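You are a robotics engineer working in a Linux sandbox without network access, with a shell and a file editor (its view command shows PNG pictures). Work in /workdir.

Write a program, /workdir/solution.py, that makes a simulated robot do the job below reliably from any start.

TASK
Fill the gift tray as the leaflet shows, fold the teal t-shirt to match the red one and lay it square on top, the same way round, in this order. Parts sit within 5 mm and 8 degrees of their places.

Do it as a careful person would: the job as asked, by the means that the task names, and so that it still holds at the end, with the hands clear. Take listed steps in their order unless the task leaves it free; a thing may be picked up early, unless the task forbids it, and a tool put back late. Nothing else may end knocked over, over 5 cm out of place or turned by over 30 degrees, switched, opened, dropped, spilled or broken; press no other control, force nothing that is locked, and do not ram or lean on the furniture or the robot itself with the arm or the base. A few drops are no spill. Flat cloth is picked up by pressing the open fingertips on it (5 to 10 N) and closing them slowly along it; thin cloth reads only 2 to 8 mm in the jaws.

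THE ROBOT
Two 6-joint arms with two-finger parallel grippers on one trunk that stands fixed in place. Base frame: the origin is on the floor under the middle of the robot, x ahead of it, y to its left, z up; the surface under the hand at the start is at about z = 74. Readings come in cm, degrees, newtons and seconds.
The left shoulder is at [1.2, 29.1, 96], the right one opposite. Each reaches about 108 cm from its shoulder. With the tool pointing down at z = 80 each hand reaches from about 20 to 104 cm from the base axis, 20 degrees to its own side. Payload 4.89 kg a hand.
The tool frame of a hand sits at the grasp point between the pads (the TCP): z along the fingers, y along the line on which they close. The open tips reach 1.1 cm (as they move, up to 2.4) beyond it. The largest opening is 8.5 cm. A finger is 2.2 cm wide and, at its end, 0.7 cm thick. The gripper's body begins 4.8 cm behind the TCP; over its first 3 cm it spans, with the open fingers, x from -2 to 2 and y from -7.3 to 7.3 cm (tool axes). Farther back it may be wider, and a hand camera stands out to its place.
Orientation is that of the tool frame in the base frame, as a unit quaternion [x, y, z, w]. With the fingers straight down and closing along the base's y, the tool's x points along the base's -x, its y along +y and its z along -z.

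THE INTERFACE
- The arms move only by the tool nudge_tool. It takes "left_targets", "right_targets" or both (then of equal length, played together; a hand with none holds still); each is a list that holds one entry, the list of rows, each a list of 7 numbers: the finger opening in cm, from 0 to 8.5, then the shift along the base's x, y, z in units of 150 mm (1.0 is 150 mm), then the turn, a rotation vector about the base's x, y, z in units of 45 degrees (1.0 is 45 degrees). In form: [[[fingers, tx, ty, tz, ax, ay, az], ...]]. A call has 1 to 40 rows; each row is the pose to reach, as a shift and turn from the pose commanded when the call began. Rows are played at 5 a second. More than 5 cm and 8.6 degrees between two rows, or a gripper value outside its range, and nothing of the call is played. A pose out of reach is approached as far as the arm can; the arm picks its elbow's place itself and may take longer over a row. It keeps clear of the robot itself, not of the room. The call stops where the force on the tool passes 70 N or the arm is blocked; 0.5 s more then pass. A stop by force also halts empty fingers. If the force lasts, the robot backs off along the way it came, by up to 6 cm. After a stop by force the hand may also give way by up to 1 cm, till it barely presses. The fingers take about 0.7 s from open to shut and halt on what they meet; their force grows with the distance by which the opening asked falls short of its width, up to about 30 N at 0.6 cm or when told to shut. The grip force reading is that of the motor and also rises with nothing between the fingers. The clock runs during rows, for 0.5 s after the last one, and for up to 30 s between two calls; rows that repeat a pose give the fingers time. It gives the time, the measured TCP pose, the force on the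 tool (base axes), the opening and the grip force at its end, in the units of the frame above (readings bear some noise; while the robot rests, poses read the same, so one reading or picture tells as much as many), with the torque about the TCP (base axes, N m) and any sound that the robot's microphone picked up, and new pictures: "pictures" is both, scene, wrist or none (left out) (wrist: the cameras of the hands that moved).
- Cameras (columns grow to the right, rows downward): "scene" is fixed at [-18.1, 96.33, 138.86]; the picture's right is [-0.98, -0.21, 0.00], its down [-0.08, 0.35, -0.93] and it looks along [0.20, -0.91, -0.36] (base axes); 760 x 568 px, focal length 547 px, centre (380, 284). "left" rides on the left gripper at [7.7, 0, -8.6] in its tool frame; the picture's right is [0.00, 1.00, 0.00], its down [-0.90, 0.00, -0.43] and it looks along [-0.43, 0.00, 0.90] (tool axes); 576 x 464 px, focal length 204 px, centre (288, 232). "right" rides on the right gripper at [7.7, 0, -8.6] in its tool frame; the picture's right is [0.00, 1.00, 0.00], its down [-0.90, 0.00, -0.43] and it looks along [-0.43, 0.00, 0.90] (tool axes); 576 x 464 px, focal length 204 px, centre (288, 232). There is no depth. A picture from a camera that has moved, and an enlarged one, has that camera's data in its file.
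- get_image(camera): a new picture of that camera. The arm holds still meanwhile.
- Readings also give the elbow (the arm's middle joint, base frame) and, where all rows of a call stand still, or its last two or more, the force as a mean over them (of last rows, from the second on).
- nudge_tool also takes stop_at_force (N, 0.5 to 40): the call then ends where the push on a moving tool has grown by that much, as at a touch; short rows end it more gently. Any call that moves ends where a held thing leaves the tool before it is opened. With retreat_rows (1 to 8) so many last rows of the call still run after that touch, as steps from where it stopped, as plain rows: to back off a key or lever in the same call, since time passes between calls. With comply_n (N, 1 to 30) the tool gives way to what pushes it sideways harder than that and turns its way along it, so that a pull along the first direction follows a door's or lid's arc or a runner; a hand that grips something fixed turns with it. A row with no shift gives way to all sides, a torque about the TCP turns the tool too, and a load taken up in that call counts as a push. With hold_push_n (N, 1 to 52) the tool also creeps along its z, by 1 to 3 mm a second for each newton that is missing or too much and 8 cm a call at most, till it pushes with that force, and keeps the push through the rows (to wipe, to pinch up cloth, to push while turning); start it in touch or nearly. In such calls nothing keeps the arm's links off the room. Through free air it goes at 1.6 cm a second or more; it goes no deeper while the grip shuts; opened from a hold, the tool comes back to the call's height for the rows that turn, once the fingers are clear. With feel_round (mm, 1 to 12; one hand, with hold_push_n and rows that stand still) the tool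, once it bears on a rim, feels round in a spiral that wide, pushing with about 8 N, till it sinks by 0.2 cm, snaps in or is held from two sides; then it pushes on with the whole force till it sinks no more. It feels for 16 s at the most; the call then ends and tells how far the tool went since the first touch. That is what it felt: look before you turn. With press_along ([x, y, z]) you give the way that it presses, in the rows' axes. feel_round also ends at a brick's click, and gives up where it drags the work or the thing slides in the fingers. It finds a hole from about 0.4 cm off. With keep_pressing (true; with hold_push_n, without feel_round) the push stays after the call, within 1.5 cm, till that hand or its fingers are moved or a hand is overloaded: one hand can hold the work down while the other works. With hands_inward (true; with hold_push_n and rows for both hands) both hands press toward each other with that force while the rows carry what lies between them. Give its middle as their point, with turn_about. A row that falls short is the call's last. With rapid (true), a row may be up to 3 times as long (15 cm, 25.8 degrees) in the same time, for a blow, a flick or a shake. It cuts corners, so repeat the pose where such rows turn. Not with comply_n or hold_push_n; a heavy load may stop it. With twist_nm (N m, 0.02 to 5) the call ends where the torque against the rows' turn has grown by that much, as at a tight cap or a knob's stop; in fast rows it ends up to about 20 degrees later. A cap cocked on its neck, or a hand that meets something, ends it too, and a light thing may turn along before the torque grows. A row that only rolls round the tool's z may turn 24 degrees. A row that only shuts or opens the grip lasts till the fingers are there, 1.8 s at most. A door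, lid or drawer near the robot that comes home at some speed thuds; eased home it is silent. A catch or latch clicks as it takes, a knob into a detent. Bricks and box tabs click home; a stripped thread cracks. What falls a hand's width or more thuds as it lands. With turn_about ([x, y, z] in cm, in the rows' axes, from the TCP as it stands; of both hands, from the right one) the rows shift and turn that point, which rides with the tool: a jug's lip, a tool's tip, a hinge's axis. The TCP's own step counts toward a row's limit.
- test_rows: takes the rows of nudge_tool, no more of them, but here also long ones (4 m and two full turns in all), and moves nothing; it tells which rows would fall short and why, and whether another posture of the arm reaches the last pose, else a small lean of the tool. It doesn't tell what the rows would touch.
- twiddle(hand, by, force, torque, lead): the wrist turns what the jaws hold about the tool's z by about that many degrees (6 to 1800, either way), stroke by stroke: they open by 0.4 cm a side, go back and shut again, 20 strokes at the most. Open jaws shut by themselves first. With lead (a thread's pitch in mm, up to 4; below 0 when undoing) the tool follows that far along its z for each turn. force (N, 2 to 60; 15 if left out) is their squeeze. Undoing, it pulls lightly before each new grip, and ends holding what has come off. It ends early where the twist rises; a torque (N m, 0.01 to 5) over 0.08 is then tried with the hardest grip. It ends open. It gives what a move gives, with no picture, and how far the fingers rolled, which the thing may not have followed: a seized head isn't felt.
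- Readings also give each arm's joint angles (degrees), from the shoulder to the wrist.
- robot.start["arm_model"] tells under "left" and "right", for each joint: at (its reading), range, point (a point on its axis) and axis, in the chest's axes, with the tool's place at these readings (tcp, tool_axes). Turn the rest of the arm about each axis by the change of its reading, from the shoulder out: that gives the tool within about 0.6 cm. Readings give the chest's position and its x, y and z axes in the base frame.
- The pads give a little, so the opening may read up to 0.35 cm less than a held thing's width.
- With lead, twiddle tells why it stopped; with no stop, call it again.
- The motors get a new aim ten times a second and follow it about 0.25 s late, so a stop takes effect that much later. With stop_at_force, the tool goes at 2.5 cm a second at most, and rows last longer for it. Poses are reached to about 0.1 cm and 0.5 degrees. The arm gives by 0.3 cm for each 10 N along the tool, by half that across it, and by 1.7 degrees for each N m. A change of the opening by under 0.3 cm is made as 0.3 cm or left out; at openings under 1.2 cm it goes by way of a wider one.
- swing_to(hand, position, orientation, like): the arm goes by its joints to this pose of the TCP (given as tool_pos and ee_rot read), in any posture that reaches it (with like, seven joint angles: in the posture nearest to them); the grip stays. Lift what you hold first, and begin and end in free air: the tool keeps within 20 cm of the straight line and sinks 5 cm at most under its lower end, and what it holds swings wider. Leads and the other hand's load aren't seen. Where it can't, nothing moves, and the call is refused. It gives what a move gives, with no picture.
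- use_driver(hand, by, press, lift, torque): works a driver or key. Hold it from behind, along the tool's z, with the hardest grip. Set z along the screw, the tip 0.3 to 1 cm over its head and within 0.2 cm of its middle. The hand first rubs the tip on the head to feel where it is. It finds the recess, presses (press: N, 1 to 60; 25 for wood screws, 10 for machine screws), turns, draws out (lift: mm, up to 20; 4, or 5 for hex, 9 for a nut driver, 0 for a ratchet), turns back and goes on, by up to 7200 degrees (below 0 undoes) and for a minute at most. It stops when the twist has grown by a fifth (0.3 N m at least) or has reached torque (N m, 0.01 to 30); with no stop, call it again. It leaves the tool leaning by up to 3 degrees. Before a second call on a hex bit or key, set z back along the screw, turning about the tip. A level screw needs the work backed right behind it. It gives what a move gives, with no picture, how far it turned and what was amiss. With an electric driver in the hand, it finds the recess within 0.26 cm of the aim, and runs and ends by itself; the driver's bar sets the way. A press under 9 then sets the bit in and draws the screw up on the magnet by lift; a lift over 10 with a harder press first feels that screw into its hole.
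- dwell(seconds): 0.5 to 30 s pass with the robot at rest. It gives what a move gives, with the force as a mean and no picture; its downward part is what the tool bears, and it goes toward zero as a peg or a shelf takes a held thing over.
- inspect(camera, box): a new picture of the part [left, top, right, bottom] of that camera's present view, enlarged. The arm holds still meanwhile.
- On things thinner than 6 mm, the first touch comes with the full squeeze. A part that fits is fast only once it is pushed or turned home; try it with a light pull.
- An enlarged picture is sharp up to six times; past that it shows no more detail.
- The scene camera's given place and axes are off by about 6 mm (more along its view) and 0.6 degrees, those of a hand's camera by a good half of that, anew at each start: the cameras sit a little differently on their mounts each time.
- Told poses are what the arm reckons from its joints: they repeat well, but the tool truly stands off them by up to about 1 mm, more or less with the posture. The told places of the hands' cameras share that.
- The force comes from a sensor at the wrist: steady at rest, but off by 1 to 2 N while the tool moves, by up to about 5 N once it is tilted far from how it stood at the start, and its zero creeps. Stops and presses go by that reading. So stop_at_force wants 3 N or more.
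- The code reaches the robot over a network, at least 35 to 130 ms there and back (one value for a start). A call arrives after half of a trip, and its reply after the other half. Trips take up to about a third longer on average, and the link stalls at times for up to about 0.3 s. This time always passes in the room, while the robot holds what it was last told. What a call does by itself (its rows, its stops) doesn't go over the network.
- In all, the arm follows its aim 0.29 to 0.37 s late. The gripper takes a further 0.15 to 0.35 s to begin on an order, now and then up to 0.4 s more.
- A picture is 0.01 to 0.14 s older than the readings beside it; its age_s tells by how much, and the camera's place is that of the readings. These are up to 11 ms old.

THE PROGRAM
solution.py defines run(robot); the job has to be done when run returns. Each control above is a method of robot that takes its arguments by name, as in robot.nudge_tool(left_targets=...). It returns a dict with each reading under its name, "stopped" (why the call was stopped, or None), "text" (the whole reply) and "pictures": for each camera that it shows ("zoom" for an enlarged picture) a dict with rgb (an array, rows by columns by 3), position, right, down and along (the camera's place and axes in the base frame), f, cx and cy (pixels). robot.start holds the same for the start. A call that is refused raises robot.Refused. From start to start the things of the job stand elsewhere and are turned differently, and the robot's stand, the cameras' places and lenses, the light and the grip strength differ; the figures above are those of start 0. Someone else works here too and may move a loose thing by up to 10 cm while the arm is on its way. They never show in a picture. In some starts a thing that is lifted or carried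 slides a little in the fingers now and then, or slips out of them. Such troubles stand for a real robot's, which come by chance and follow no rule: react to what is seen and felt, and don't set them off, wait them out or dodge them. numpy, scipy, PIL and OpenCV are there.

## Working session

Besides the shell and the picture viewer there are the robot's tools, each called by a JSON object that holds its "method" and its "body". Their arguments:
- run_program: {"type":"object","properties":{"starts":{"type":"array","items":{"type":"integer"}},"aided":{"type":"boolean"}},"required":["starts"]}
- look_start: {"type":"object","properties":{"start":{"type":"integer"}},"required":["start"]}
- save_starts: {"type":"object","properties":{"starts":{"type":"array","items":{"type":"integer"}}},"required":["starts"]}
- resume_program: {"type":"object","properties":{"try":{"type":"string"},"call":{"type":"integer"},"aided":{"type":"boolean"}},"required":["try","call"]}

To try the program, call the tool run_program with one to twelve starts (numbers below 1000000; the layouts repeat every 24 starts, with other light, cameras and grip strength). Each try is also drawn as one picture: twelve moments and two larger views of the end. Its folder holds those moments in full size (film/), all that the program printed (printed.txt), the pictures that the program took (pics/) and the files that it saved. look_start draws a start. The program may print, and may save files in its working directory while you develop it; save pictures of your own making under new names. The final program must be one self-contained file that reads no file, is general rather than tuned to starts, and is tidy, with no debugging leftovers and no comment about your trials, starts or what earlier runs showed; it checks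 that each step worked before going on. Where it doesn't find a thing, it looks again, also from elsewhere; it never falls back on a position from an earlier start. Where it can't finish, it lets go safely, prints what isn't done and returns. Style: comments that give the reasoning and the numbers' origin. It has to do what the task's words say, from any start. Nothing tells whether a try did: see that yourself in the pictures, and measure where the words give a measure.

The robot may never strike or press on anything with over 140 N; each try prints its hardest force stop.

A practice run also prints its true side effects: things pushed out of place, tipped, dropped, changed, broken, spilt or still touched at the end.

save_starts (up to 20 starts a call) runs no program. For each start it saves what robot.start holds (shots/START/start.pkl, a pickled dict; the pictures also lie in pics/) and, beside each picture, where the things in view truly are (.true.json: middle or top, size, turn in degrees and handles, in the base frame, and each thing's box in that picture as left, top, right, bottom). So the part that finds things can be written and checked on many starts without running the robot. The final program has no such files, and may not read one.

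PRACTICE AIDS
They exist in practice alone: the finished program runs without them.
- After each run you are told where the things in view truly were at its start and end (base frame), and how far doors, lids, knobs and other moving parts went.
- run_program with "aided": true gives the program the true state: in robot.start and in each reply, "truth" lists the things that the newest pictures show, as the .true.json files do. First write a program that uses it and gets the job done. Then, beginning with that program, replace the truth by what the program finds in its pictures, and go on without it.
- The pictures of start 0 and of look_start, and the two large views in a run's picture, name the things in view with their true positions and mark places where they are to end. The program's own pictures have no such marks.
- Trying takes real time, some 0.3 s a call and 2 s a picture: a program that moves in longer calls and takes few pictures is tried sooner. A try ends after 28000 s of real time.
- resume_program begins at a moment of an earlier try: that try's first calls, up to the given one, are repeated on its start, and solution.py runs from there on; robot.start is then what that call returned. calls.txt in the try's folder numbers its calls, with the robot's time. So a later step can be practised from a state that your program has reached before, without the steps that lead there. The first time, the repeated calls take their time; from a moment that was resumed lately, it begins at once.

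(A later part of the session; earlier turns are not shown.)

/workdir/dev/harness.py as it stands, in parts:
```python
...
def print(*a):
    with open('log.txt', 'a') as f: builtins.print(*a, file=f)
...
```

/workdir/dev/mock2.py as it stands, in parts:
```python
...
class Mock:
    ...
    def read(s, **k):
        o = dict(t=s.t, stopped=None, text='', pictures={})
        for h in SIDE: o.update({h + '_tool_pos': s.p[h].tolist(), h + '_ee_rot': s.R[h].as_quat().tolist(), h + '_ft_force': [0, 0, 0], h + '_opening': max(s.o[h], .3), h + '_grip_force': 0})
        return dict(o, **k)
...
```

```bash
cd /workdir; sed -n 1,290p src/e_fold.py
```

```text
# ------------------------------------------------------------------ handling the shirt

BITE, OUTSIDE = 4.5, 1.1       # the jaws' opening for a pinch, and how much of it lies beyond the edge
WIDTH = 18.7                   # aimed at: the red shirt's, less the roundness of the folds
SHIRT_Y = 3.0                  # the shirt is folded about this y, where both arms reach all of it
FREE_Y = -3.5                  # the folded shirt ends up left of this, so the tray fits beside it
FAR = -1                       # with the collar at the right, the shirt's y axis points at the robot
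RECOGNISED = 52                # crumpled shapes agree with the pattern at up to 50 of its points
ROUNDS = 24                    # of laying the shirt down, before the work is given up
OPT = dict(hold='mid', tilt=6, clear=3, sag=1.5, adj=0.3, slack=2.5, back=0.0)


def peek(folder, name):
    pass


class Grip:
    """A pinch at a corner or on an edge.  The hand leans only across its jaws, so that both
    fingertips touch; the inner finger stays put while the outer one pushes the edge up to it."""

    def __init__(self, hand, point, inward, yaw, lean, floor=TABLE, bite=BITE, tilt=0):
        self.hand, self.yaw, self.bite, self.tilt = hand, yaw, bite, tilt
        self.closing = unit(yaw + 90) * (unit(yaw + 90) @ unit(inward))
        self.point = point + 2.0 * unit(inward) + (bite - OUTSIDE - 2.0) * self.closing
        self.seized = self.point + (self.closing / max(norm(self.closing), 0.1) - self.closing) * bite / 2
        # On several layers a tilt brings the outer finger down to the table, so that it takes them all.
        self.lean = lean * unit(yaw) + tilt * self.closing
        # 0.2 cm under the floor makes the arm press with 7 N; a leaning finger is 1.1 cm lower at its edge.
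        self.z = floor - 0.2 + 1.1 * np.sin(np.radians(abs(lean)))

    def at(self, opening, up=0.0):
        z = self.z + up + opening / 2 * np.sin(np.radians(self.tilt))
        return tip_pose((*(self.point - self.closing * opening / 2), z), self.yaw, opening, self.lean)

    def in_reach(self):
        return min(spare_reach(self.hand, self.at(*state)) for state in ((self.bite, 0), (self.bite, 7), (0, 0))) > 0.6

    def nearest_finger(self):
        return tip_of(self.at(self.bite))[0] - self.bite / 2 * abs(unit(self.yaw + 90)[0])


class Folder:
    """Spreads the teal shirt, folds it and lays it on the red one."""

    def __init__(self, rig, filler):
        self.rig, self.filler, self.edge = rig, filler, filler.table_edge
        self.random, self.rounds = np.random.default_rng(0), 0
        self.tray_home = None                  # where the tray belongs while it is drawn away

    # ---- single moves

    def withdraw(self, hands=tuple(SIDE)):
        """Take empty hands back to their own sides.  Drawing in an arm is always in reach, and
        where the hands stand in each other's way the upper one has to go first."""
        rig = self.rig
        for _ in range(3):
            arrived = []
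            for hand in sorted(hands, key=lambda h: -rig.aim[h][2]):
                p = rig.aim[hand]
                back = reaching(hand, tip_of(p) + at_height(-5 * unit(outward(hand, p)), 6), p[3], p[6], lean=p[4:6])
                arrived.append(rig.move({hand: [back, PARK[hand]]}))
            if all(arrived):
                return
        raise GiveUp("the arms are in each other's way")

    def scan(self, z=TABLE + 0.4):
        """The shirt from above, with the hands out of the way; z is the height of its outline."""
        rig = self.rig
        if norm(rig.aim['left'][:3] - rig.aim['right'][:3]) < 25:
            rig.move({hand: self.aside(hand, rig.aim[hand]) for hand in SIDE})
        for shift in (0, -35, 12):
            views = []
            for ahead, y, height, lean in ((17, -3, 33, 0), (21, -10, 36, 15)):
                eye = reaching('right', (self.edge + ahead, y + shift, TABLE + height), 0, OPEN, lean)
                if not rig.move({'left': PARK['left'], 'right': eye}):
                    self.withdraw()
                    rig.move({'right': eye})
                views.append(rig.look('right'))
            try:
                return Cloth(views, z)
            except Setback:
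                continue
        raise GiveUp('the teal shirt was not found')

    def check_hold(self, hands):
        if any(self.rig.opening(hand) < 0.06 for hand in hands):       # one layer reads 0.1 or more
            raise Setback('the cloth is not in the fingers')

    def carry(self, goals, holding=None, **options):
        """Move with cloth in the fingers, and see that it is still there."""
        arrived = self.rig.move(goals, **options)
        self.check_hold(holding or goals)
        if not arrived and 'stop_at_force' not in options:
            raise Setback('a move was cut short')
        return arrived

    def choices(self, hand, point, inward, closing, turn=0, least_lean=0, **kind):
        """The pinches that are in reach and on the table, best first: closing as wanted, leaning
        little, and leaving the wrist room for a later turn."""
        point = np.array([max(point[0], self.edge + 0.3), point[1]])
        found, out = [], outward(hand, point)
        for yaw in wrap(closing + 90 + np.arange(0, 360, 15) - out) + out:
            sign = 1 if abs(yaw - out) < 90 else -1
            # Beyond 40 degrees the camera would touch the table.
            grips = (Grip(hand, point, inward, yaw, sign * lean, **kind) for lean in range(least_lean, 41, 5))
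            grip = next(filter(Grip.in_reach, grips), None)
            if grip and abs(yaw - out) < 150 and abs(yaw + turn) < 175 and grip.nearest_finger() > self.edge:
                found.append((abs(wrap(yaw + 90 - closing, 180)) / 45 + norm(grip.lean) / 35 + abs(yaw - out) / 400, grip))
        return [grip for _, grip in sorted(found, key=lambda item: item[0])]

    @staticmethod
    def aside(hand, p):
        return drawn_in(hand, p + (0, 9 * SIDE[hand], 3, 0, 0, 0, 0))

    def approach(self, grips):
        """The way down to the cloth; hands that work close together come in from their own sides."""
        close = int(len(grips) == 2 and norm(grips[0].point - grips[1].point) < 25)
        return {g.hand: [self.aside(g.hand, g.at(g.bite, 7))] * close + [g.at(g.bite, up) for up in (7, 1, 0)]
                for g in grips}

    def feasible(self, *options):
        """Of lists of pinches, one list a hand, the first pinches that go together; else None."""
        for grips in list(zip(*options))[:5]:
            rows = self.approach(grips)
            if self.rig.can({g.hand: rows[g.hand] + [g.at(0)] for g in grips}):
                return grips
        return None

    def pinch(self, *grips):
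        if not self.rig.move(self.approach(grips)):
            raise Setback('the way to the cloth was blocked')
        if not self.rig.move({g.hand: [g.at(opening, 0.02 * k) for k, opening in enumerate((3, 1.5, 0, 0, 0))] for g in grips}):
            self.rig.move({g.hand: changed(self.rig.aim[g.hand], opening=0) for g in grips}, hold=3)
        self.check_hold(g.hand for g in grips)

    def release(self, ways, far=1.0):
        """Let go and wipe off: the piece that stood in the jaws is pushed over the way it should lie."""
        def path(hand):
            p, way = self.rig.aim[hand], unit(ways[hand]) * far
            return [reaching(hand, tip_of(p) + (*(way * ahead), up), p[3], 3.0, lean=p[4:6])
                    for ahead, up in ((0, 0.1), (0.1, 0.2), (0.2, 0.3), (2.5, 0.3), (4.5, 1), (4.5, 8))]

        self.rig.move({hand: path(hand) for hand in ways})

    def let_go(self):
        """After a setback: one hand puts down whatever is still held, well inside the table."""
        rig = self.rig
        for hand in SIDE:
            rig.sync(hand)
        holding = [h for h in SIDE if rig.aim[h][6] == 0 and rig.opening(h) > 0.06]
        last = max(holding, key=lambda h: rig.aim[h][2], default=None)
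        empty = [h for h in SIDE if h != last]
        rig.move({h: changed(rig.aim[h], 0.5, BITE) for h in empty}, hold=2)
        self.withdraw(empty)
        if last:
            self.put_down(last)
            self.withdraw([last])

    def put_down(self, hand):
        """Lift the cloth clear of everything and trail it onto the table, left of where the tray can be."""
        p = self.rig.aim[hand]
        up = reaching(hand, tip_of(p) * (1, 1, 0) + (-3, 0, TABLE + 56), p[3], lean=p[4:6])
        trail = [reaching(hand, (self.edge + 15, y, TABLE + z), 0) for y, z in ((6, 56), (6, 40), (22, 3))]
        self.rig.move({hand: [up] + trail})
        self.release({hand: 90})

    def tips(self):
        return {hand: tip_of(self.rig.aim[hand]) for hand in SIDE}

    def stretch(self, places, yaws):
        """Lift the cloth between both hands and draw them apart till it is taut; returns their distance."""
        rig, tips = self.rig, self.tips()
        middle, line = (places['left'] + places['right']) / 2, places['left'] - places['right']
        line, gap = line / norm(line), norm(tips['left'] - tips['right'])

        def apart(distance):
            return {h: reaching(h, middle + SIDE[h] * line * distance / 2, yaws[h], least=45) for h in SIDE}

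        gap = max(gap - 0.5, 20)
        self.carry({h: [reaching(h, tips[h] + (-2, 0, 6), rig.aim[h][3], lean=rig.aim[h][4:6]), goal]
                    for h, goal in apart(gap).items()})
        if self.carry(apart(62), step=1, stop_at_force=3.5):     # no two points of the shirt are 57 cm apart
            raise Setback('the cloth never came taut')
        tips = self.tips()
        return norm(tips['left'] - tips['right']) - 1.0          # the stop comes about 1 cm late

    def fling(self, ends, heights, yaws):
        """Swing the hanging cloth out and draw it back onto the table, so that it trails flat."""
        def at(hand, ahead, up):
            return reaching(hand, (self.edge + ahead, ends[hand][1], heights[hand] + up), yaws[hand], least=45)

        self.carry({h: at(h, 11, 2) for h in SIDE})
        self.carry({h: [at(h, *row) for row in ((24, 2), (37, 1), (40, -3), (38, -12), (32, -20))] for h in SIDE},
                   step=14.9, rapid=True)
        self.carry({h: reaching(h, ends[h], yaws[h], least=27) for h in SIDE})

    def fold_over(self, goals, across, arch=0.7):
        """Swing the held flap over in an arc, to {hand: (tip, yaw, lean)}, and let go of it there."""
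        tips, paths = self.tips(), {}
        for hand, (end, yaw, lean) in goals.items():
            start, span = self.rig.aim[hand], end - tips[hand]
            paths[hand] = []
            for share in (0.2, 0.4, 0.6, 0.8, 1):
                ahead, up = unit(180 - 180 * share)
                tip = tips[hand] + span * (1 + ahead) / 2 + (0, 0, arch * up * max(norm(span[:2]) / 2, 4))
                paths[hand].append(reaching(hand, tip, start[3] + share * (yaw - start[3]),
                                            lean=start[4:6] + share * (lean - start[4:6])))
        self.carry(paths, step=4)
        self.release({hand: across for hand in goals})

    # ---- from the heap to a flat shirt

    def lowest_corner(self, hand):
        """Let the cloth hang from one hand and trail it onto the table, so that its lowest point,
        a corner, lies free for the other hand."""
        rig, other, side = self.rig, OTHER[hand], SIDE[hand]
        x = self.edge + 17
        top = reaching(hand, (x, -8 * side, TABLE + 62), outward(hand, (x, -8 * side)), least=60)
        lift = reaching(hand, tip_of(rig.aim[hand]) + (-3, 0, 12), rig.aim[hand][3], lean=rig.aim[hand][4:6])
        away = drawn_in(other, changed(rig.aim[other], 3, OPEN))
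        self.carry({hand: [lift, top], other: [away, PARK[other]]}, [hand])
        self.carry({hand: [changed(top, up) for up in (-12, -12, 0, 0, -12, -12, 0, 0)]}, step=13, rapid=True)
        # A bunched shirt hangs so short that it ends next to the holding hand; it is then trailed lower.
        for trail in (((-8, 54), (30, 20)), ((-12, 44), (28, 7))):
            self.carry({hand: [reaching(hand, (x, y * side, TABLE + z), 0, least=30) for y, z in trail],
                        other: [PARK[other], pose((x + 5, -14 * side, 104), 0, OPEN)]}, [hand])
            ends = sorted((c for c in Cloth([rig.look(other)]).corners() if side * c[0][1] < 15),
                          key=lambda c: side * c[0][1] - 3 * c[2])
            for point, inward, _ in ends[:2]:
                grips = self.feasible(self.choices(other, point, inward, inward))
                if grips:
                    return self.pinch(*grips)
            rig.move({other: PARK[other]})
        raise Setback('the trailing corner is out of reach')

    def first_grip(self, cloth, frame, fit):
        """A corner to hang the shirt from.  The hands take turns at sleeve and hem, and the sleeve
        is wanted in the right hand.  Chance keeps a tangle from being taken the same way again."""
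        def merit(corner):
            point, _, likeness = corner
            far = max(min(radius(hand, point) for hand in SIDE) - 85, 0) / (8 if cloth.area < 450 else 30)
            return likeness + norm(point - cloth.points.mean(0)) / 40 - far + 0.6 * self.random.random()

        told = [(hand, cloth.corner_at(frame, fit, corner, side, 3)) for side in (1, -1)
                for hand, corner in (('right', SLEEVE), ('left', HEM)) if fit.sum() > RECOGNISED]
        corners = sorted(((hand, *tip) for hand, tip in told if tip), key=lambda c: -c[1][0])   # far ones lie free
        for point, inward, _ in sorted(cloth.corners(), key=merit, reverse=True):
            hands = ('left', 'right') if cloth.area > 450 and cloth.long_edged(point) else ('right', 'left')
            corners += [(hand, point, inward) for hand in hands]
        for hand, point, inward in corners:
            clear = (abs(local(point, self.filler.tray)) - TRAY_HALF).max() > 4
            grips = clear and self.feasible(self.choices(hand, point, inward, inward)[:2])
            if grips:
                return grips[0]
        raise GiveUp('the teal shirt is out of reach')

    def shake_out(self, cloth, grip):
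        """Hold the shirt by two opposite corners and lay it down; then its outline can be told."""
        print('FIRST', grip.hand, grip.point)
        self.pinch(grip)
        hand, yaws = grip.hand, {h: 0 for h in SIDE}
        if cloth.area < 450:                   # a heap, in which the first hold is no corner
            self.lowest_corner(hand)
            hand = OTHER[hand]
        for _ in range(3):
            self.lowest_corner(hand)
            hand = OTHER[hand]
            gap = self.stretch({h: np.array([self.edge + 25, 26 * side, TABLE + 40]) for h, side in SIDE.items()}, yaws)
            print('plain gap', gap)
            if gap > 48.5:                     # a sleeve's tip is 51 cm from the far corners, the collar 48
                break
        self.lay_plainly(gap, yaws)

    def lay_plainly(self, gap, yaws):
        """Lay the cloth down from two holds, with its farthest tip where both arms reach it."""
        ends = {h: np.array([self.edge + 9, side * gap / 2, TABLE + 4]) for h, side in SIDE.items()}
        self.fling(ends, {h: TABLE + 36 for h in SIDE}, yaws)
        views = [self.rig.look(hand) for hand in SIDE]
        seen = np.vstack([view.ground(np.argwhere(view.mask('teal'))[:, ::-1], TABLE + 0.4) for view in views])
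        seen = seen[(abs(seen - (self.edge + 25, 0)) < 30).all(1)]
        far = seen[np.argsort(seen[:, 0])[-40:]].mean(0) if len(seen) else np.zeros(2)
        print('far tip', far)
        shift = (np.clip(95 - far[0], -4.5, -1.5),
                 np.clip(-far[1], max(self.filler.tray[1] + TRAY_HALF[1] + 11 + gap / 2, -8), 8), -2.5)
        self.carry({h: reaching(h, ends[h] + shift, yaws[h]) for h in SIDE}, step=3)
        self.release({h: 90 * side for h, side in SIDE.items()})

    def side_grips(self, cloth, frame, fit):
```

```bash
cd /workdir; sed -n 290,540p src/e_fold.py; cat dev/tools.py dev/p7.py dev/harness.py
```

```text
    def side_grips(self, cloth, frame, fit):
        """Pinches on one side, the right hand's at the sleeve and the left hand's at the hem; or None."""
        turn = wrap(90 - frame[2])
        for side in sorted((1, -1), key=lambda s: -fit[(s * PATTERN[:, 1] > 10) & (PATTERN[:, 0] < 30)].sum()):
            sleeve = OPT['hold'] == 'tip' and cloth.corner_at(frame, fit, SLEEVE, side, 4) or cloth.upper_arm(frame, side)
            holds = {'right': sleeve, 'left': cloth.corner_at(frame, fit, HEM, side)}
            if all(holds.values()) and abs(turn) < 105:
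                grips = self.feasible(*(self.choices(hand, *hold, frame[2] + 90, turn) for hand, hold in holds.items()))
                if grips:
                    return grips
        return None

    def lay_by_side(self, grips, frame):
        """Lay the shirt flat, with its collar to the right, and fold the held side in without
        letting go.  Returns its new frame, if the holds were right, and whether it lies face down."""
        self.pinch(*grips)
        yaws = {g.hand: 90 * np.sign(g.yaw + wrap(90 - frame[2]) or 1) for g in grips}
        sleeve, hem = (abs(local(g.seized, frame)) for g in grips)
        holds = {'right': sleeve, 'left': np.array([hem[0], np.clip(hem[1], 9, 13)])}
        frame = np.array([self.edge + 0.5 + WIDTH / 2, SHIRT_Y - HEM[0] / 2, 90])
        ends = {h: at_height(placed(hold, frame), TABLE + 3) for h, hold in holds.items()}
        span = norm(holds['right'] - holds['left'])
        heights = {'right': TABLE + sleeve[1] + SLEEVE[1] + OPT['clear']}
        heights['left'] = heights['right'] - span * np.sin(np.radians(OPT['tilt']))
        gap = self.stretch({h: np.array([self.edge + 20, ends[h][1], heights[h] + 2]) for h in SIDE}, yaws)
        print('gap', round(gap, 1), 'span', round(span, 1), holds, OPT)
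        if abs(gap - span - 3) > 6:            # the cloth stretches by 3 cm; these holds were not what they seemed
            self.lay_plainly(gap, yaws)
            return None, False
        ends['left'][1] += gap - OPT['slack'] - span
        goals = {h: (np.array([2 * frame[0] - WIDTH - ends[h][0] + OPT['adj'], ends[h][1], TABLE + 1.3]), yaws[h], 0) for h in SIDE}
        # The sag between the hands and the table's edge takes up some cloth.
        self.fling({h: end + (OPT['sag'], 0, 0) for h, end in ends.items()}, heights, yaws)
        pale = print_mask(self.rig.look('right')).sum()
        print('print', pale)
        self.fold_over(goals, 0)
        return frame, pale < 100               # the print covers 250 pixels and more from here

    def fold_line(self, cloth, frame, fit):
        """If the shirt lies flat with its near side folded in well: two points of the line on which
        the far side is to be folded, parallel to that fold and with the collar midway.  Else None."""
        along, across = PATTERN[:, 0], FAR * PATTERN[:, 1]
        neckline = (along < 3.5) & (across > -6)
        collar = cloth.settle(frame, neckline)
        shown = cloth.agreement(placed(PATTERN[neckline], collar), turned(PATTERN_NORMALS[neckline], collar[2]), 0.7)
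        neck = local(placed((0, 0.3 * FAR), collar), frame)
        lanes = np.arange(6, 42, 2.5)
        reach = cloth.edge(frame, 1, -FAR, lanes)
        line = np.polyfit(lanes, reach, 1)
        half = abs(np.polyval(line, 3) - neck[1])
        print('near_fold', frame, 'hem', round(fit[(along > 22) & (across > -5)].mean(), 2), 'corner', round(fit[norm(PATTERN - HEM * (1, FAR)) < 4].mean(), 2),
              'collar', round(shown.mean(), 2), neck, 'half', round(half, 1), 'skew', round(40 * line[0], 1), round(abs(np.polyval(line, lanes) - reach).max(), 1), cloth.print.sum() * CELL ** 2)
        flat = (fit[(along > 22) & (across > -5)].mean() > 0.7 and fit[norm(PATTERN - HEM * (1, FAR)) < 4].mean() > 0.5
                and shown.mean() > 0.8 and norm(neck) < 2.5)
        straight = abs(np.polyval(line, lanes) - reach).max() < 1.2 and abs(40 * line[0]) < 3.2
        if not (flat and straight and abs(half - WIDTH / 2) < 1.8 and cloth.print.sum() * CELL ** 2 < 1.5):
            return None
        width = np.clip(2 * half, WIDTH - 0.6, WIDTH + 1.0)
        return placed([(x, np.polyval(line, x) + FAR * width) for x in (0, 43)], frame)

    def lay_out(self):
        """Work until the shirt lies flat and face down, with its near side folded in."""
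        laid, face_down, lays = None, False, 0
        while True:
            cloth = self.scan()
            frame, fit = cloth.match() if laid is None else cloth.match(FAR * PATTERN[:, 1] > -5, laid)
            crease = self.fold_line(cloth, frame, fit) if laid is not None else None
            if face_down and crease is not None:
                return cloth, frame, fit, crease
            self.rounds += 1
            if self.rounds > ROUNDS:
                raise GiveUp('the teal shirt could not be spread out')
            # When laying by the side gets nowhere, a shake starts it afresh.
            grips = (laid is not None or fit.sum() > RECOGNISED) and lays < 6 and self.side_grips(cloth, frame, fit)
            print('SIDE', round(fit.sum()), grips and [(g.hand, g.point, round(g.yaw), g.lean) for g in grips])
            laid, face_down, lays = None, False, lays + 1 if grips else 0
            try:
                if grips:
                    laid, face_down = self.lay_by_side(grips, frame)
                else:
                    self.shake_out(cloth, self.first_grip(cloth, frame, fit))
            except Setback as setback:
                print(setback)
                self.recover()

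    # ---- folding

    def fold_far_side(self, cloth, frame, fit, crease):
        """Fold the open side in along the crease."""
        across = bearing(crease[1] - crease[0]) - 90 * FAR
        holds = {'right': cloth.corner_at(frame, fit, SLEEVE, FAR, 4) or cloth.upper_arm(frame, FAR),
                 'left': cloth.corner_at(frame, fit, HEM, FAR)}
        grips = all(holds.values()) and self.feasible(*(self.choices(hand, *hold, across) for hand, hold in holds.items()))
        if not grips:
            raise Setback('the far side is out of reach')
        print('far', [(g.hand, g.point, round(g.yaw), g.lean) for g in grips])
        self.pinch(*grips)
        goals = {}
        for grip in grips:
            mirrored = grip.point + 2 * unit(across) * ((crease[0] - grip.point) @ unit(across))
            slant = wrap(across + 90 - grip.yaw, 180)          # jaws that close across the fold work as a hinge
            goals[grip.hand] = at_height(mirrored, TABLE + 1.5), grip.yaw + slant * (abs(slant) < 50), 0
        self.fold_over(goals, across)

    def neat_box(self, cloth, direction, size):
        """The frame and size of the folded cloth, which must be a rectangle of about this size."""
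        frame, found = cloth.box(direction)
        print('box', frame, found, round(cloth.area / found.prod(), 3))
        # The task allows 2.5 cm.  Round corners cost a neat parcel 7 % of its rectangle.
        if abs(found - size).max() > 2.2 or cloth.area < 0.87 * found.prod():
            raise Setback('the fold is not neat')
        return frame, found

    def end_grips(self, cloth, frame, size, **kind):
        """Two pinches on the left end of the folded shirt.  The hands stand one behind the other,
        so the nearer one, the right, leans out of the way."""
        lanes = np.array([1, -1]) * (size[1] / 2 - 2.6)
        points = placed(np.c_[cloth.edge(frame, 0, 1, lanes), lanes], frame)
        for lean in (30, 40):
            grips = self.feasible(*(self.choices(hand, point, frame[2] + 180, frame[2], least_lean=least, **kind)[:2]
                                    for hand, point, least in zip(('right', 'left'), points, (lean, 0))))
            if grips:
                return grips
        raise Setback('the end of the shirt is out of reach')

    def fold_in_half(self):
        """Draw the strip to the left by its hem, which makes room for the tray, and bring the hem up to the collar."""
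        cloth = self.scan(TABLE + 0.6)
        frame, size = self.neat_box(cloth, 90, (HEM[0], PILE_SIZE[1]))
        grips = self.end_grips(cloth, frame, size)
        self.pinch(*grips)
        holds = {g: local(g.point, frame) for g in grips}
        frame[:2] += unit(frame[2]) * max(FREE_Y + size[0] / 2 - frame[1], 0)
        frame[0] = max(frame[0], self.edge + 0.5 + size[1] / 2)
        self.carry({g.hand: [changed(g.at(0), 1), reaching(g.hand, at_height(placed(hold, frame), TABLE + 1.5), g.yaw, lean=g.lean)]
                    for g, hold in holds.items()}, step=3)
        # The hem ends 1.9 cm short of the collar's points, level with the shoulders at the strip's sides.
        self.fold_over({g.hand: (at_height(placed((1.9 - x, y), frame), TABLE + 1.8), g.yaw, g.lean * (g.hand == 'right'))
                        for g, (x, y) in holds.items()}, frame[2] + 180, 0.8)

    def put_in_tray(self):
        """Bring the tray's far end up to the collar, peel the face-down parcel up by its fold and draw
        it over onto the red shirt.  It is never lifted clear, for hanging free the side folds spring open."""
        frame, size = self.neat_box(self.scan(TABLE + 0.9), 90, PILE_SIZE)
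        self.filler.follow_tray()
        self.tray_home = self.filler.tray
        self.filler.slide_tray(np.array([*placed((-size[0] / 2 - 2.5 - TRAY_HALF[0], 0), frame), frame[2]]))
        cloth, tray = self.scan(TABLE + 0.9), self.filler.tray
        frame, size = self.neat_box(cloth, 90, PILE_SIZE)
        grips = self.end_grips(cloth, frame, size, tilt=3)
        self.pinch(*grips)
        # Share of the way and height: an arc as high as the parcel's free length allows.
        arc = ((0.07, 7), (0.23, 13), (0.42, 15), (0.6, 14), (0.75, 11), (0.88, 7.5), (1, 4.5))
        paths = {}
        for grip in grips:
            way = placed(PILE_MIDDLE + local(grip.point, frame) * (-1, 1) + (OPT['back'], 0), tray) - grip.point
            paths[grip.hand] = [reaching(grip.hand, (*(grip.point + share * way), TABLE + z), grip.yaw, lean=grip.lean)
                                for share, z in arc]
        self.carry(paths, step=3)
        self.release({g.hand: tray[2] + 180 for g in grips}, 0.7)
        self.withdraw()

    def check_pile(self):
        """Look that the shirt lies neatly and square on the red one, with its printed front up."""
        self.filler.follow_tray()
        tray = self.filler.tray
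        self.filler.travel('right', over('right', placed(PILE_MIDDLE, tray) - (2, 0), TABLE + 29))
        view = self.rig.look('right')
        peek(self, view)
        cloth = Cloth([view], PILE_TOP + 0.9)
        frame, size = self.neat_box(cloth, tray[2], PILE_SIZE)
        corners = np.array([(1, 1), (1, -1), (-1, 1), (-1, -1)]) / 2
        off = local(placed(corners * size, frame), tray) - PILE_MIDDLE - corners * PILE_SIZE
        print('in tray', local(frame[:2], tray) - PILE_MIDDLE, round(frame[2] - tray[2], 1), 'off', abs(off).max(0), 'print', cloth.print.sum() * CELL ** 2)
        if abs(off).max() > 2.3 or cloth.print.sum() * CELL ** 2 < 40:     # the print covers 60 cm2
            raise Setback('the shirt does not lie square on the red one')

    # ---- putting things right

    def clear_tray(self):
        """Lift the shirt off the tray, if any of it lies there."""
        for _ in range(3):
            cloth = self.scan(TABLE + 1.5)
            points = local(cloth.points, self.filler.tray)
            outside = (abs(points) - TRAY_HALF).max(1)
            if outside.min() > -0.5:
                return
            # The fingers need a firm floor, the red shirt or the table, and cloth all round.
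            room = np.maximum((PILE_SIZE / 2 - abs(points - PILE_MIDDLE)).min(1), outside - 3)
            point = cloth.points[np.argmax(np.minimum(room, cloth.tree.query(cloth.points)[0]))]
            floor = floor_under(point, self.filler.tray)
            for grip in (self.choices('right', point - (2, 0), 0, 0, floor=floor)
                         + self.choices('left', point - (2, 0), 0, 0, floor=floor))[:1]:
                try:
                    self.pinch(grip)
                except Setback:
                    pass
                self.let_go()

    def return_tray(self):
        if self.tray_home is not None:
            self.filler.slide_tray(self.tray_home)
            self.tray_home = None

    def recover(self):
        """After a setback: hands empty, the shirt on the table and the tray in its place."""
        self.let_go()
        self.clear_tray()
        self.return_tray()

    def fold(self):
        while True:
            try:
                self.fold_far_side(*self.lay_out())
                self.fold_in_half()
                self.put_in_tray()
                self.check_pile()
                return self.return_tray()
            except Setback as setback:
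                print(setback)
                if self.rounds >= ROUNDS:
                    raise GiveUp(str(setback))
                self.recover()


def run(robot):
    rig = Rig(robot)
    filler, folder = Filler(rig), None
    try:
        filler.fill()
        folder = Folder(rig, filler)
        folder.fold()
        filler.check(PARTS)                    # the tray has been moved since they were put in
    except (GiveUp, robot.Refused) as reason:
        print('Not done:', reason)
    try:
        if folder:
            folder.let_go()
            folder.return_tray()
        for hand in SIDE:
            filler.travel(hand, PARK[hand])
    except (GiveUp, robot.Refused) as reason:
        print('Not tidied up:', reason)


def peek(folder, view):
    folder.rig.zoom('right', view, ring(placed(PILE_MIDDLE, folder.filler.tray), 16, PILE_TOP))
_scan = Folder.scan
def scan(self, *a):
    c = _scan(self, *a); print('SCAN area', c.area, [(t['own_corners'], t['neck'], t['lies_open'], t['top_z']) for t in DEV['truth'] or [] if t['name'] == 'teal t-shirt'])
    return c
Folder.scan = scan
def _limited(name):
    f = getattr(Folder, name)
    def g(self, *a):
        if time.time() - T0 > OPT.get('limit', 4000) and name != 'side_grips': raise GiveUp('dev time limit')
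        if name in VARY: VARY[name](self)
        return f(self, *a)
    setattr(Folder, name, g)
VARY = {}
for _n in ('lay_by_side', 'shake_out', 'side_grips'): _limited(_n)
_fill = Filler.fill
def fill(f): _fill(f); print('FILLED', f.tray.tolist(), f.table_edge, f.rig.mount['right'].tolist())
Filler.fill = fill
_main = run
def run(robot):
    rng = np.random.default_rng(int(abs(sum(robot.start['right_tool_pos'])) * 100)); pick = lambda *a: a[rng.integers(len(a))]
    def vary(f):
        if rng.random() < .25: OPT.update(hold='tip', tilt=6.5, clear=pick(1, 4), slack=3, sag=1.7, adj=0.0)
        else: OPT.update(hold='mid', tilt=pick(2, 7), clear=pick(1, 6), slack=pick(1.5, 3), sag=1.5, adj=0.3)
    VARY['side_grips'] = vary
    _main(robot); print('END')


# ---------------- development harness (not part of the final program)
import builtins, pickle, time, traceback, sys
np.set_printoptions(precision=2, suppress=True, linewidth=200)
T0 = time.time(); DEV = dict(n=0, truth=None, rig=None, keep=True)
def print(*a):
    with open('log.txt', 'a') as f: builtins.print(*a, file=f)
class Spy:
    def __init__(s, r): s.r = r; s.start = r.start; s.Refused = r.Refused; s.k = 0
    def __getattr__(s, name):
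        def call(**kw):
            o = getattr(s.r, name)(**kw); s.k += 1
            who = '<'.join(f.name for f in traceback.extract_stack()[::-1][1:7] if f.name not in ('play', 'move', 'look', 'zoom', 'travel', '<lambda>', '<listcomp>', 'carry', '<genexpr>'))[:40]
            if o.get('truth'): DEV['truth'] = o['truth']
            if name == 'test_rows': print(f'#{s.k} test', o['text'][:110])
            elif o.get('pictures') and name != 'nudge_tool':
                cam = kw['camera']; p = o['pictures'][cam if name == 'get_image' else 'zoom']; DEV['n'] += 1
                fn = f"{DEV['n']:03d}_{DEV.get('tag') or who.split('<')[0]}_{cam[0]}{'z' if name == 'inspect' else ''}"
                pickle.dump(dict(p, truth=o.get('truth'), mount=DEV['rig'].mount.get(cam), reading={k: v for k, v in DEV['rig'].now.items() if k not in ('pictures', 'text', 'truth')}), open(fn + '.pkl', 'wb'))
                print(f'#{s.k} pic', fn)
            else:
                hs = [h for h in SIDE if h + '_targets' in kw] or SIDE
                print(f"#{s.k} t{o['t']:.1f} r{time.time() - T0:.0f} {who}", *[f"| {h[0]} {np.round(o[h + '_tool_pos'], 1).tolist()} F{o[h + '_ft_force']} o{o[h + '_opening']} g{o[h + '_grip_force']}" for h in hs], (o['stopped'] or '')[:90], *[f'{k}: {str(v)[:100]}' for k, v in o.items() if 'reach' in k or 'sound' in k or 'short' in k])
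            return o
        return call
_init = Rig.__init__
def _keep(self, robot): DEV['rig'] = self; _init(self, robot)
Rig.__init__ = _keep
def _traced(name):
    f = globals()[name]
    def g(*a, **k):
        r = f(*a, **k); print('    ', name, *[x.name for x in a if hasattr(x, 'name')], '->', {q.name: v for q, v in r.items()} if name == 'spot_parts' else r); return r
    globals()[name] = g
for _n in ('fit_part', 'fit_insert', 'spot_parts', 'find_table_edge'): _traced(_n)
_run = run
def run(robot):
    try: _run(Spy(robot))
    except Exception: print(traceback.format_exc()); builtins.print('EXC', traceback.format_exc()[-200:])
    print('real', time.time() - T0)
```

```bash
cd /workdir; cat dev/sum.py; ls runs | tail -30; for s in 24 25 26 27 28 30 31 32 33 34; do echo == $s; grep -hE "^(gap|near_fold|print|box|in tray)" runs/022*start$s/log.txt | cut -c1-260 | sed -e "s/array//g" -e "s/'//g"; done | head -150
```

```text
import sys,re
for s in sys.argv[2:]:
    o=[]
    for l in open(f'/workdir/runs/{sys.argv[1]}_start{s}/log.txt'):
        l=l.strip()
        if not re.match(r'(FIRST|plain gap|gap|print|near_fold|box|in tray|the |a move|Not |Trace|real|far \[|CURT)',l): continue
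        if l.startswith('FIRST'): o.append('\n  S'+l.split()[1][0])
        elif l.startswith('CURT'): o.append('\n  C')
        elif l.startswith('plain gap'): o.append('%.0f'%float(l.split()[-1]))
        elif l.startswith('gap'): o.append('\n  L '+' '.join(l.split()[1:4:2])+' '+' '.join(re.findall(r"'(?:tilt|clear|slack)': '?([-\w.]+)",l)))
        elif l.startswith('print'): o.append('UP' if int(l.split()[1])>100 else 'dn')
        elif l.startswith('near_fold'): o.append(re.sub(r' +',' ',l[l.index('hem'):].replace('corner','c').replace('collar','n')))
        elif l.startswith('far'): o.append('\n  FAR')
        elif l.startswith('box'): o.append(l[l.index(']')+1:].strip())
        elif l.startswith('real'): o.append('real %.0f'%float(l.split()[1]))
        else: o.append('|'+l[:70])
    print('==',s,' '.join(o))
015_start9
016_start9
017_start4
018_start12
018_start13
018_start14
018_start15
018_start16
018_start17
018_start18
018_start19
018_start20
018_start21
018_start22
018_start23
019_start19
020_start19
021_start19
022_start24
022_start25
022_start26
022_start27
022_start28
022_start29
022_start30
022_start31
022_start32
022_start33
022_start34
022_start35
== 24
gap 36.4 span 31.4 {right: ([ 9.46, 16.51]), left: ([40.63, 13.  ])} {hold: mid, tilt: 7, clear: 6, sag: 1.5, adj: 0.3, slack: 3, back: 0.0}
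print 0
near_fold [ 69.98 -17.42  91.39] hem 0.97 corner 1.0 collar 0.92 [ 0.73 -1.2 ] half 9.5 skew 0.4 0.4 0.1875
box [69.72  4.95 91.83] [42.58 20.09] 0.925
box [71.6   6.46 94.59] [23.24 20.26] 0.923
box [71.53  6.48 94.66] [23.29 20.39] 0.914
box [ 73.95 -20.75  94.05] [24.54 21.4 ] 0.93
== 25
gap 34.3 span 29.9 {right: ([11.34, 22.04]), left: ([39.87, 13.  ])} {hold: tip, tilt: 6.5, clear: 4, sag: 1.7, adj: 0.0, slack: 3, back: 0.0}
print 1
near_fold [ 73.2  -18.84  90.16] hem 0.9 corner 0.73 collar 0.0 [ 0.  -0.3] half 1.3 skew 8.7 8.5 0.0
gap 35.4 span 31.4 {right: ([10.19, 16.08]), left: ([41.42, 12.51])} {hold: mid, tilt: 2, clear: 6, sag: 1.5, adj: 0.3, slack: 3, back: 0.0}
print 1604
near_fold [ 73.24 -16.05  86.73] hem 0.7 corner 0.99 collar 0.91 [ 0.13 -1.56] half 9.2 skew 3.8 0.7 55.4375
gap 34.9 span 32.1 {right: ([ 9.94, 15.95]), left: ([41.89, 12.44])} {hold: mid, tilt: 2, clear: 6, sag: 1.5, adj: 0.3, slack: 1.5, back: 0.0}
print 0
near_fold [ 73.35 -18.38  86.05] hem 1.0 corner 1.0 collar 0.94 [ 0.72 -2.46] half 9.1 skew 4.3 0.4 0.0
gap 35.0 span 32.9 {right: ([ 9.22, 16.08]), left: ([41.89, 12.44])} {hold: mid, tilt: 2, clear: 6, sag: 1.5, adj: 0.3, slack: 1.5, back: 0.0}
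print 1739
near_fold [ 73.36 -17.1   87.54] hem 0.89 corner 0.69 collar 0.92 [ 0.07 -1.3 ] half 8.4 skew 3.3 0.6 48.375
== 26
== 27
== 28
gap 33.7 span 27.8 {right: ([ 9.08, 16.21]), left: ([36.69, 13.  ])} {hold: mid, tilt: 7, clear: 1, sag: 1.5, adj: 0.3, slack: 3, back: 0.0}
print 0
near_fold [ 69.24 -20.45  89.2 ] hem 0.98 corner 1.0 collar 0.95 [ 1.79 -0.61] half 7.6 skew 3.1 1.1 0.0
box [70.35  2.45 95.06] [43.48 18.93] 0.893
box [70.73  5.43 98.24] [22.71 18.81] 0.907
box [70.69  5.39 98.75] [22.8  18.67] 0.908
box [ 75.02 -20.99  96.55] [24.95 20.52] 0.869
== 30
gap 35.7 span 31.4 {right: ([11.34, 22.04]), left: ([41.44, 13.  ])} {hold: tip, tilt: 6.5, clear: 1, sag: 1.7, adj: 0.0, slack: 3, back: 0.0}
print 2
near_fold [ 71.62 -17.49  86.05] hem 0.9 corner 0.93 collar 0.84 [ 0.8  -1.56] half 7.3 skew 3.7 0.6 0.4375
gap 37.3 span 33.2 {right: ([ 8.89, 16.32]), left: ([41.89, 12.44])} {hold: mid, tilt: 7, clear: 6, sag: 1.5, adj: 0.3, slack: 3, back: 0.0}
print 1888
near_fold [ 71.96 -18.    82.86] hem 0.91 corner 0.74 collar 1.0 [-0.04 -0.62] half 7.3 skew 5.9 0.5 34.125
gap 36.3 span 33.7 {right: ([ 9.33, 16.34]), left: ([42.76, 12.36])} {hold: mid, tilt: 7, clear: 1, sag: 1.5, adj: 0.3, slack: 3, back: 0.0}
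print 0
near_fold [ 75.09 -18.16  88.05] hem 0.94 corner 0.75 collar 0.66 [ 1.11 -1.39] half 9.9 skew 3.2 0.5 0.125
gap 36.0 span 33.7 {right: ([ 8.99, 16.54]), left: ([42.41, 11.95])} {hold: mid, tilt: 7, clear: 1, sag: 1.5, adj: 0.3, slack: 1.5, back: 0.0}
print 1731
near_fold [ 75.13 -17.7   88.15] hem 0.94 corner 0.77 collar 0.97 [ 0.11 -1.26] half 9.3 skew 2.9 0.2 32.6875
gap 35.7 span 32.8 {right: ([ 9.23, 15.57]), left: ([41.89, 12.44])} {hold: mid, tilt: 7, clear: 6, sag: 1.5, adj: 0.3, slack: 1.5, back: 0.0}
print 0
near_fold [ 74.54 -17.43  88.96] hem 0.97 corner 0.86 collar 0.99 [ 0.36 -1.62] half 9.6 skew 2.1 0.7 0.0
box [75.05  4.93 89.27] [43.77 19.81] 0.938
box [75.28  7.2  90.41] [23.16 20.07] 0.935
box [75.29  7.25 90.65] [23.13 20.15] 0.936
box [ 76.16 -20.6   90.67] [23.3  21.24] 0.956
== 31
gap 34.0 span 30.9 {right: ([ 8.7 , 16.21]), left: ([39.46, 13.  ])} {hold: mid, tilt: 7, clear: 1, sag: 1.5, adj: 0.3, slack: 1.5, back: 0.0}
print 3
near_fold [ 73.88 -19.44  88.8 ] hem 0.93 corner 1.0 collar 0.85 [ 1.47 -1.07] half 8.6 skew 1.3 0.5 0.0
box [74.53  3.78 86.01] [43.6  18.23] 0.918
box [74.44  7.27 83.73] [23.25 18.39] 0.904
box [74.43  7.17 84.41] [23.2  18.54] 0.899
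box [ 72.1  -20.71  83.16] [24.42 19.97] 0.926
in tray [ 0.03 -0.82] -0.0 off [0.79 1.35] print 58.75
== 32
gap 34.4 span 30.4 {right: ([10.88, 22.18]), left: ([39.87, 13.  ])} {hold: tip, tilt: 6.5, clear: 1, sag: 1.7, adj: 0.0, slack: 3, back: 0.0}
print 5
near_fold [ 72.22 -19.26  88.86] hem 0.24 corner 0.0 collar 0.35 [ 1.12 -0.09] half 6.5 skew 1.3 1.6 0.0
== 33
gap 27.9 span 23.3 {right: ([11.76, 22.  ]), left: ([33.29, 13.  ])} {hold: tip, tilt: 6.5, clear: 1, sag: 1.7, adj: 0.0, slack: 3, back: 0.0}
print 3183
near_fold [ 70.15 -14.64  89.88] hem 0.0 corner 0.0 collar 1.0 [ 0.32 -1.37] half 46.1 skew -111.7 51.6 10.8125
== 34
gap 35.3 span 31.9 {right: ([ 8.53, 16.24]), left: ([40.27, 13.  ])} {hold: mid, tilt: 2, clear: 6, sag: 1.5, adj: 0.3, slack: 3, back: 0.0}
print 26
near_fold [ 74.27 -19.36  88.81] hem 1.0 corner 1.0 collar 0.79 [ 1.67 -0.96] half 8.9 skew 1.6 1.4 0.0
gap 37.2 span 33.2 {right: ([ 8.98, 16.56]), left: ([41.89, 12.44])} {hold: mid, tilt: 2, clear: 1, sag: 1.5, adj: 0.3, slack: 3, back: 0.0}
print 1737
near_fold [ 73.93 -17.67  84.46] hem 0.94 corner 0.8 collar 0.97 [-0.31 -0.68] half 8.8 skew 4.3 0.2 53.3125
gap 35.1 span 32.8 {right: ([ 9.34, 16.21]), left: ([41.89, 12.44])} {hold: mid, tilt: 2, clear: 1, sag: 1.5, adj: 0.3, slack: 3, back: 0.0}
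print 0
near_fold [ 75.48 -18.36  88.36] hem 1.0 corner 1.0 collar 0.88 [ 0.46 -0.92] half 9.9 skew 2.6 0.7 0.0
box [76.08  3.89 90.52] [43.99 20.6 ] 0.917
box [76.25  7.22 90.71] [23.37 20.27] 0.909
box [76.29  7.32 89.66] [23.47 20.19] 0.907
box [ 77.19 -20.8   87.63] [24.14 21.3 ] 0.92
```

```bash
cd /workdir; cat > dev/neck.py <<'E'
import sys,re,ast,numpy as np,glob
np.set_printoptions(precision=1,suppress=True,linewidth=200)
for s in sys.argv[2:]:
    L=open(f'/workdir/runs/{sys.argv[1]}_start{s}/log.txt').read().split('\n')
    last=None
    for l in L:
        if l.startswith('SCAN'): last=l
        if l.startswith('near_fold') or l.startswith('box'):
            t=ast.literal_eval(last[last.index('['):])
            if not t: continue
            oc,neck,lo,top=t[0]
            print(s,re.sub(' +',' ',l)[:105],'\n      ',oc,neck,lo,top)
E
python3 dev/neck.py 022 24 31 34 30 | cut -c1-250
```

```text
24 near_fold [ 69.98 -17.42 91.39] hem 0.97 corner 1.0 collar 0.92 [ 0.73 -1.2 ] half 9.5 skew 0.4 0.4 0.187 
       [[66.2, 24.4, 75.3], [82.9, 25.6, 74.2], [94.5, -5.1, 74.2], [65.5, -8.9, 74.5]] [71.8, -15.7, 74.2] 0.72 77.2
24 box [69.72 4.95 91.83] [42.58 20.09] 0.925 
       [[66.3, 24.7, 75.4], [75.9, 24.9, 75.1], [67.4, -4.7, 76.2], [65.0, -8.8, 74.5]] [71.7, -15.6, 74.2] 0.53 78.0
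24 box [71.6 6.46 94.59] [23.24 20.26] 0.923 
       [[69.4, 0.3, 75.7], [78.4, -0.7, 75.4], [69.5, 6.3, 76.0], [66.9, 2.1, 74.4]] [73.9, -4.5, 74.2] 0.3 78.7
24 box [71.53 6.48 94.66] [23.29 20.39] 0.914 
       [[69.4, 0.3, 75.7], [78.4, -0.7, 75.4], [69.5, 6.3, 76.0], [66.9, 2.1, 74.4]] [73.9, -4.5, 74.2] 0.3 78.7
24 box [ 73.95 -20.75 94.05] [24.54 21.4 ] 0.93 
       [[69.4, 0.3, 75.7], [78.4, -0.7, 75.4], [69.5, 6.3, 76.0], [66.9, 2.1, 74.4]] [73.9, -4.5, 74.2] 0.3 78.7
31 near_fold [ 73.88 -19.44 88.8 ] hem 0.93 corner 1.0 collar 0.85 [ 1.47 -1.07] half 8.6 skew 1.3 0.5 0.0 
       [[71.9, 24.4, 74.7], [90.2, 23.5, 74.7], [98.9, -7.5, 74.5], [72.4, -6.9, 75.1]] [75.0, -16.5, 74.2] 0.71 76.8
31 box [74.53 3.78 86.01] [43.6 18.23] 0.918 
       [[72.8, 25.1, 74.8], [78.4, 23.1, 75.5], [69.5, -7.5, 76.7], [70.7, -6.8, 74.7]] [73.6, -16.5, 74.2] 0.49 77.4
31 box [74.44 7.27 83.73] [23.25 18.39] 0.904 
       [[70.6, -0.9, 76.1], [76.3, -0.6, 75.8], [69.8, 6.3, 75.9], [71.4, 7.2, 74.7]] [73.4, -2.8, 74.2] 0.26 78.0
31 box [74.43 7.17 84.41] [23.2 18.54] 0.899 
       [[70.6, -0.9, 76.1], [76.3, -0.6, 75.8], [69.8, 6.3, 75.9], [71.4, 7.2, 74.7]] [73.4, -2.8, 74.2] 0.26 78.0
31 box [ 72.1 -20.71 83.16] [24.42 19.97] 0.926 
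       [[70.6, -0.9, 76.1], [76.3, -0.6, 75.8], [69.8, 6.3, 75.9], [71.4, 7.2, 74.7]] [73.4, -2.8, 74.2] 0.26 78.0
34 near_fold [ 74.27 -19.36 88.81] hem 1.0 corner 1.0 collar 0.79 [ 1.67 -0.96] half 8.9 skew 1.6 1.4 0.0 
       [[72.9, 23.1, 74.9], [90.5, 23.3, 74.3], [99.1, -8.3, 74.7], [69.9, -9.5, 74.8]] [75.2, -16.3, 74.2] 0.71 77.7
34 near_fold [ 73.93 -17.67 84.46] hem 0.94 corner 0.8 collar 0.97 [-0.31 -0.68] half 8.8 skew 4.3 0.2 53.31 
       [[92.8, 24.9, 74.2], [69.5, 25.4, 75.2], [68.9, -9.3, 75.1], [98.3, -7.7, 74.1]] [74.2, -16.9, 74.2] 0.78 77.0
34 near_fold [ 75.48 -18.36 88.36] hem 1.0 corner 1.0 collar 0.88 [ 0.46 -0.92] half 9.9 skew 2.6 0.7 0.0 
       [[70.0, 24.9, 74.8], [90.7, 24.1, 74.2], [89.7, -6.2, 74.6], [71.4, -9.3, 75.0]] [76.6, -16.7, 74.2] 0.73 76.7
34 box [76.08 3.89 90.52] [43.99 20.6 ] 0.917 
       [[70.2, 25.2, 74.8], [80.8, 23.4, 75.2], [83.3, -7.0, 75.8], [71.5, -9.3, 75.0]] [76.7, -16.8, 74.2] 0.55 77.4
34 box [76.25 7.22 90.71] [23.37 20.27] 0.909 
       [[70.2, -0.9, 76.8], [82.0, 0.0, 75.9], [83.7, 6.6, 75.5], [71.8, 4.3, 74.9]] [77.1, -3.3, 74.2] 0.28 78.4
34 box [76.29 7.32 89.66] [23.47 20.19] 0.907 
       [[70.2, -0.9, 76.8], [82.0, 0.0, 75.9], [83.7, 6.6, 75.5], [71.8, 4.3, 74.9]] [77.1, -3.3, 74.2] 0.28 78.4
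34 box [ 77.19 -20.8 87.63] [24.14 21.3 ] 0.92 
       [[70.2, -0.9, 76.8], [82.0, 0.0, 75.9], [83.7, 6.6, 75.5], [71.8, 4.3, 74.9]] [77.1, -3.3, 74.2] 0.28 78.4
30 near_fold [ 71.62 -17.49 86.05] hem 0.9 corner 0.93 collar 0.84 [ 0.8 -1.56] half 7.3 skew 3.7 0.6 0.4375 
       [[71.2, 25.9, 75.0], [88.8, 23.7, 74.2], [86.5, -5.7, 74.1], [79.6, -7.4, 74.9]] [74.0, -15.4, 74.2] 0.66 76.7
30 near_fold [ 71.96 -18. 82.86] hem 0.91 corner 0.74 collar 1.0 [-0.04 -0.62] half 7.3 skew 5.9 0.5 34.125 
       [[92.4, 23.6, 74.4], [69.0, 24.3, 74.6], [70.0, -9.7, 75.2], [97.7, -10.0, 74.3]] [72.3, -17.0, 74.2] 0.76 76.8
30 near_fold [ 75.09 -18.16 88.05] hem 0.94 corner 0.75 collar 0.66 [ 1.11 -1.39] half 9.9 skew 3.2 0.5 0.12 
       [[70.1, 25.2, 75.1], [90.8, 24.5, 74.2], [97.6, -6.8, 74.1], [70.2, -9.2, 74.5]] [76.8, -15.2, 74.1] 0.75 77.1
30 near_fold [ 75.13 -17.7 88.15] hem 0.94 corner 0.77 collar 0.97 [ 0.11 -1.26] half 9.3 skew 2.9 0.2 32.68 
       [[91.6, 24.8, 74.2], [68.9, 24.3, 74.6], [75.4, -7.4, 75.1], [89.2, -6.8, 74.1]] [75.5, -16.4, 74.2] 0.73 77.5
30 near_fold [ 74.54 -17.43 88.96] hem 0.97 corner 0.86 collar 0.99 [ 0.36 -1.62] half 9.6 skew 2.1 0.7 0.0 
       [[69.5, 25.1, 74.7], [89.2, 25.2, 74.2], [98.6, -6.5, 74.2], [69.6, -8.7, 74.7]] [76.0, -15.8, 74.2] 0.74 76.7
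30 box [75.05 4.93 89.27] [43.77 19.81] 0.938 
       [[70.7, 25.4, 74.7], [80.0, 24.6, 75.7], [73.0, -6.1, 76.0], [69.4, -8.3, 74.5]] [75.9, -15.6, 74.2] 0.55 78.3
30 box [75.28 7.2 90.41] [23.16 20.07] 0.935 
       [[71.8, -0.7, 75.3], [80.1, -1.3, 75.2], [73.8, 6.6, 75.6], [70.0, 4.4, 74.4]] [76.4, -3.0, 74.2] 0.3 77.7
30 box [75.29 7.25 90.65] [23.13 20.15] 0.936 
       [[71.8, -0.7, 75.3], [80.1, -1.3, 75.2], [73.8, 6.6, 75.6], [70.0, 4.4, 74.4]] [76.4, -3.0, 74.2] 0.3 77.7
30 box [ 76.16 -20.6 90.67] [23.3 21.24] 0.956 
       [[71.8, -0.7, 75.3], [80.1, -1.3, 75.2], [73.8, 6.6, 75.6], [70.0, 4.4, 74.4]] [76.4, -3.0, 74.2] 0.3 77.7
```

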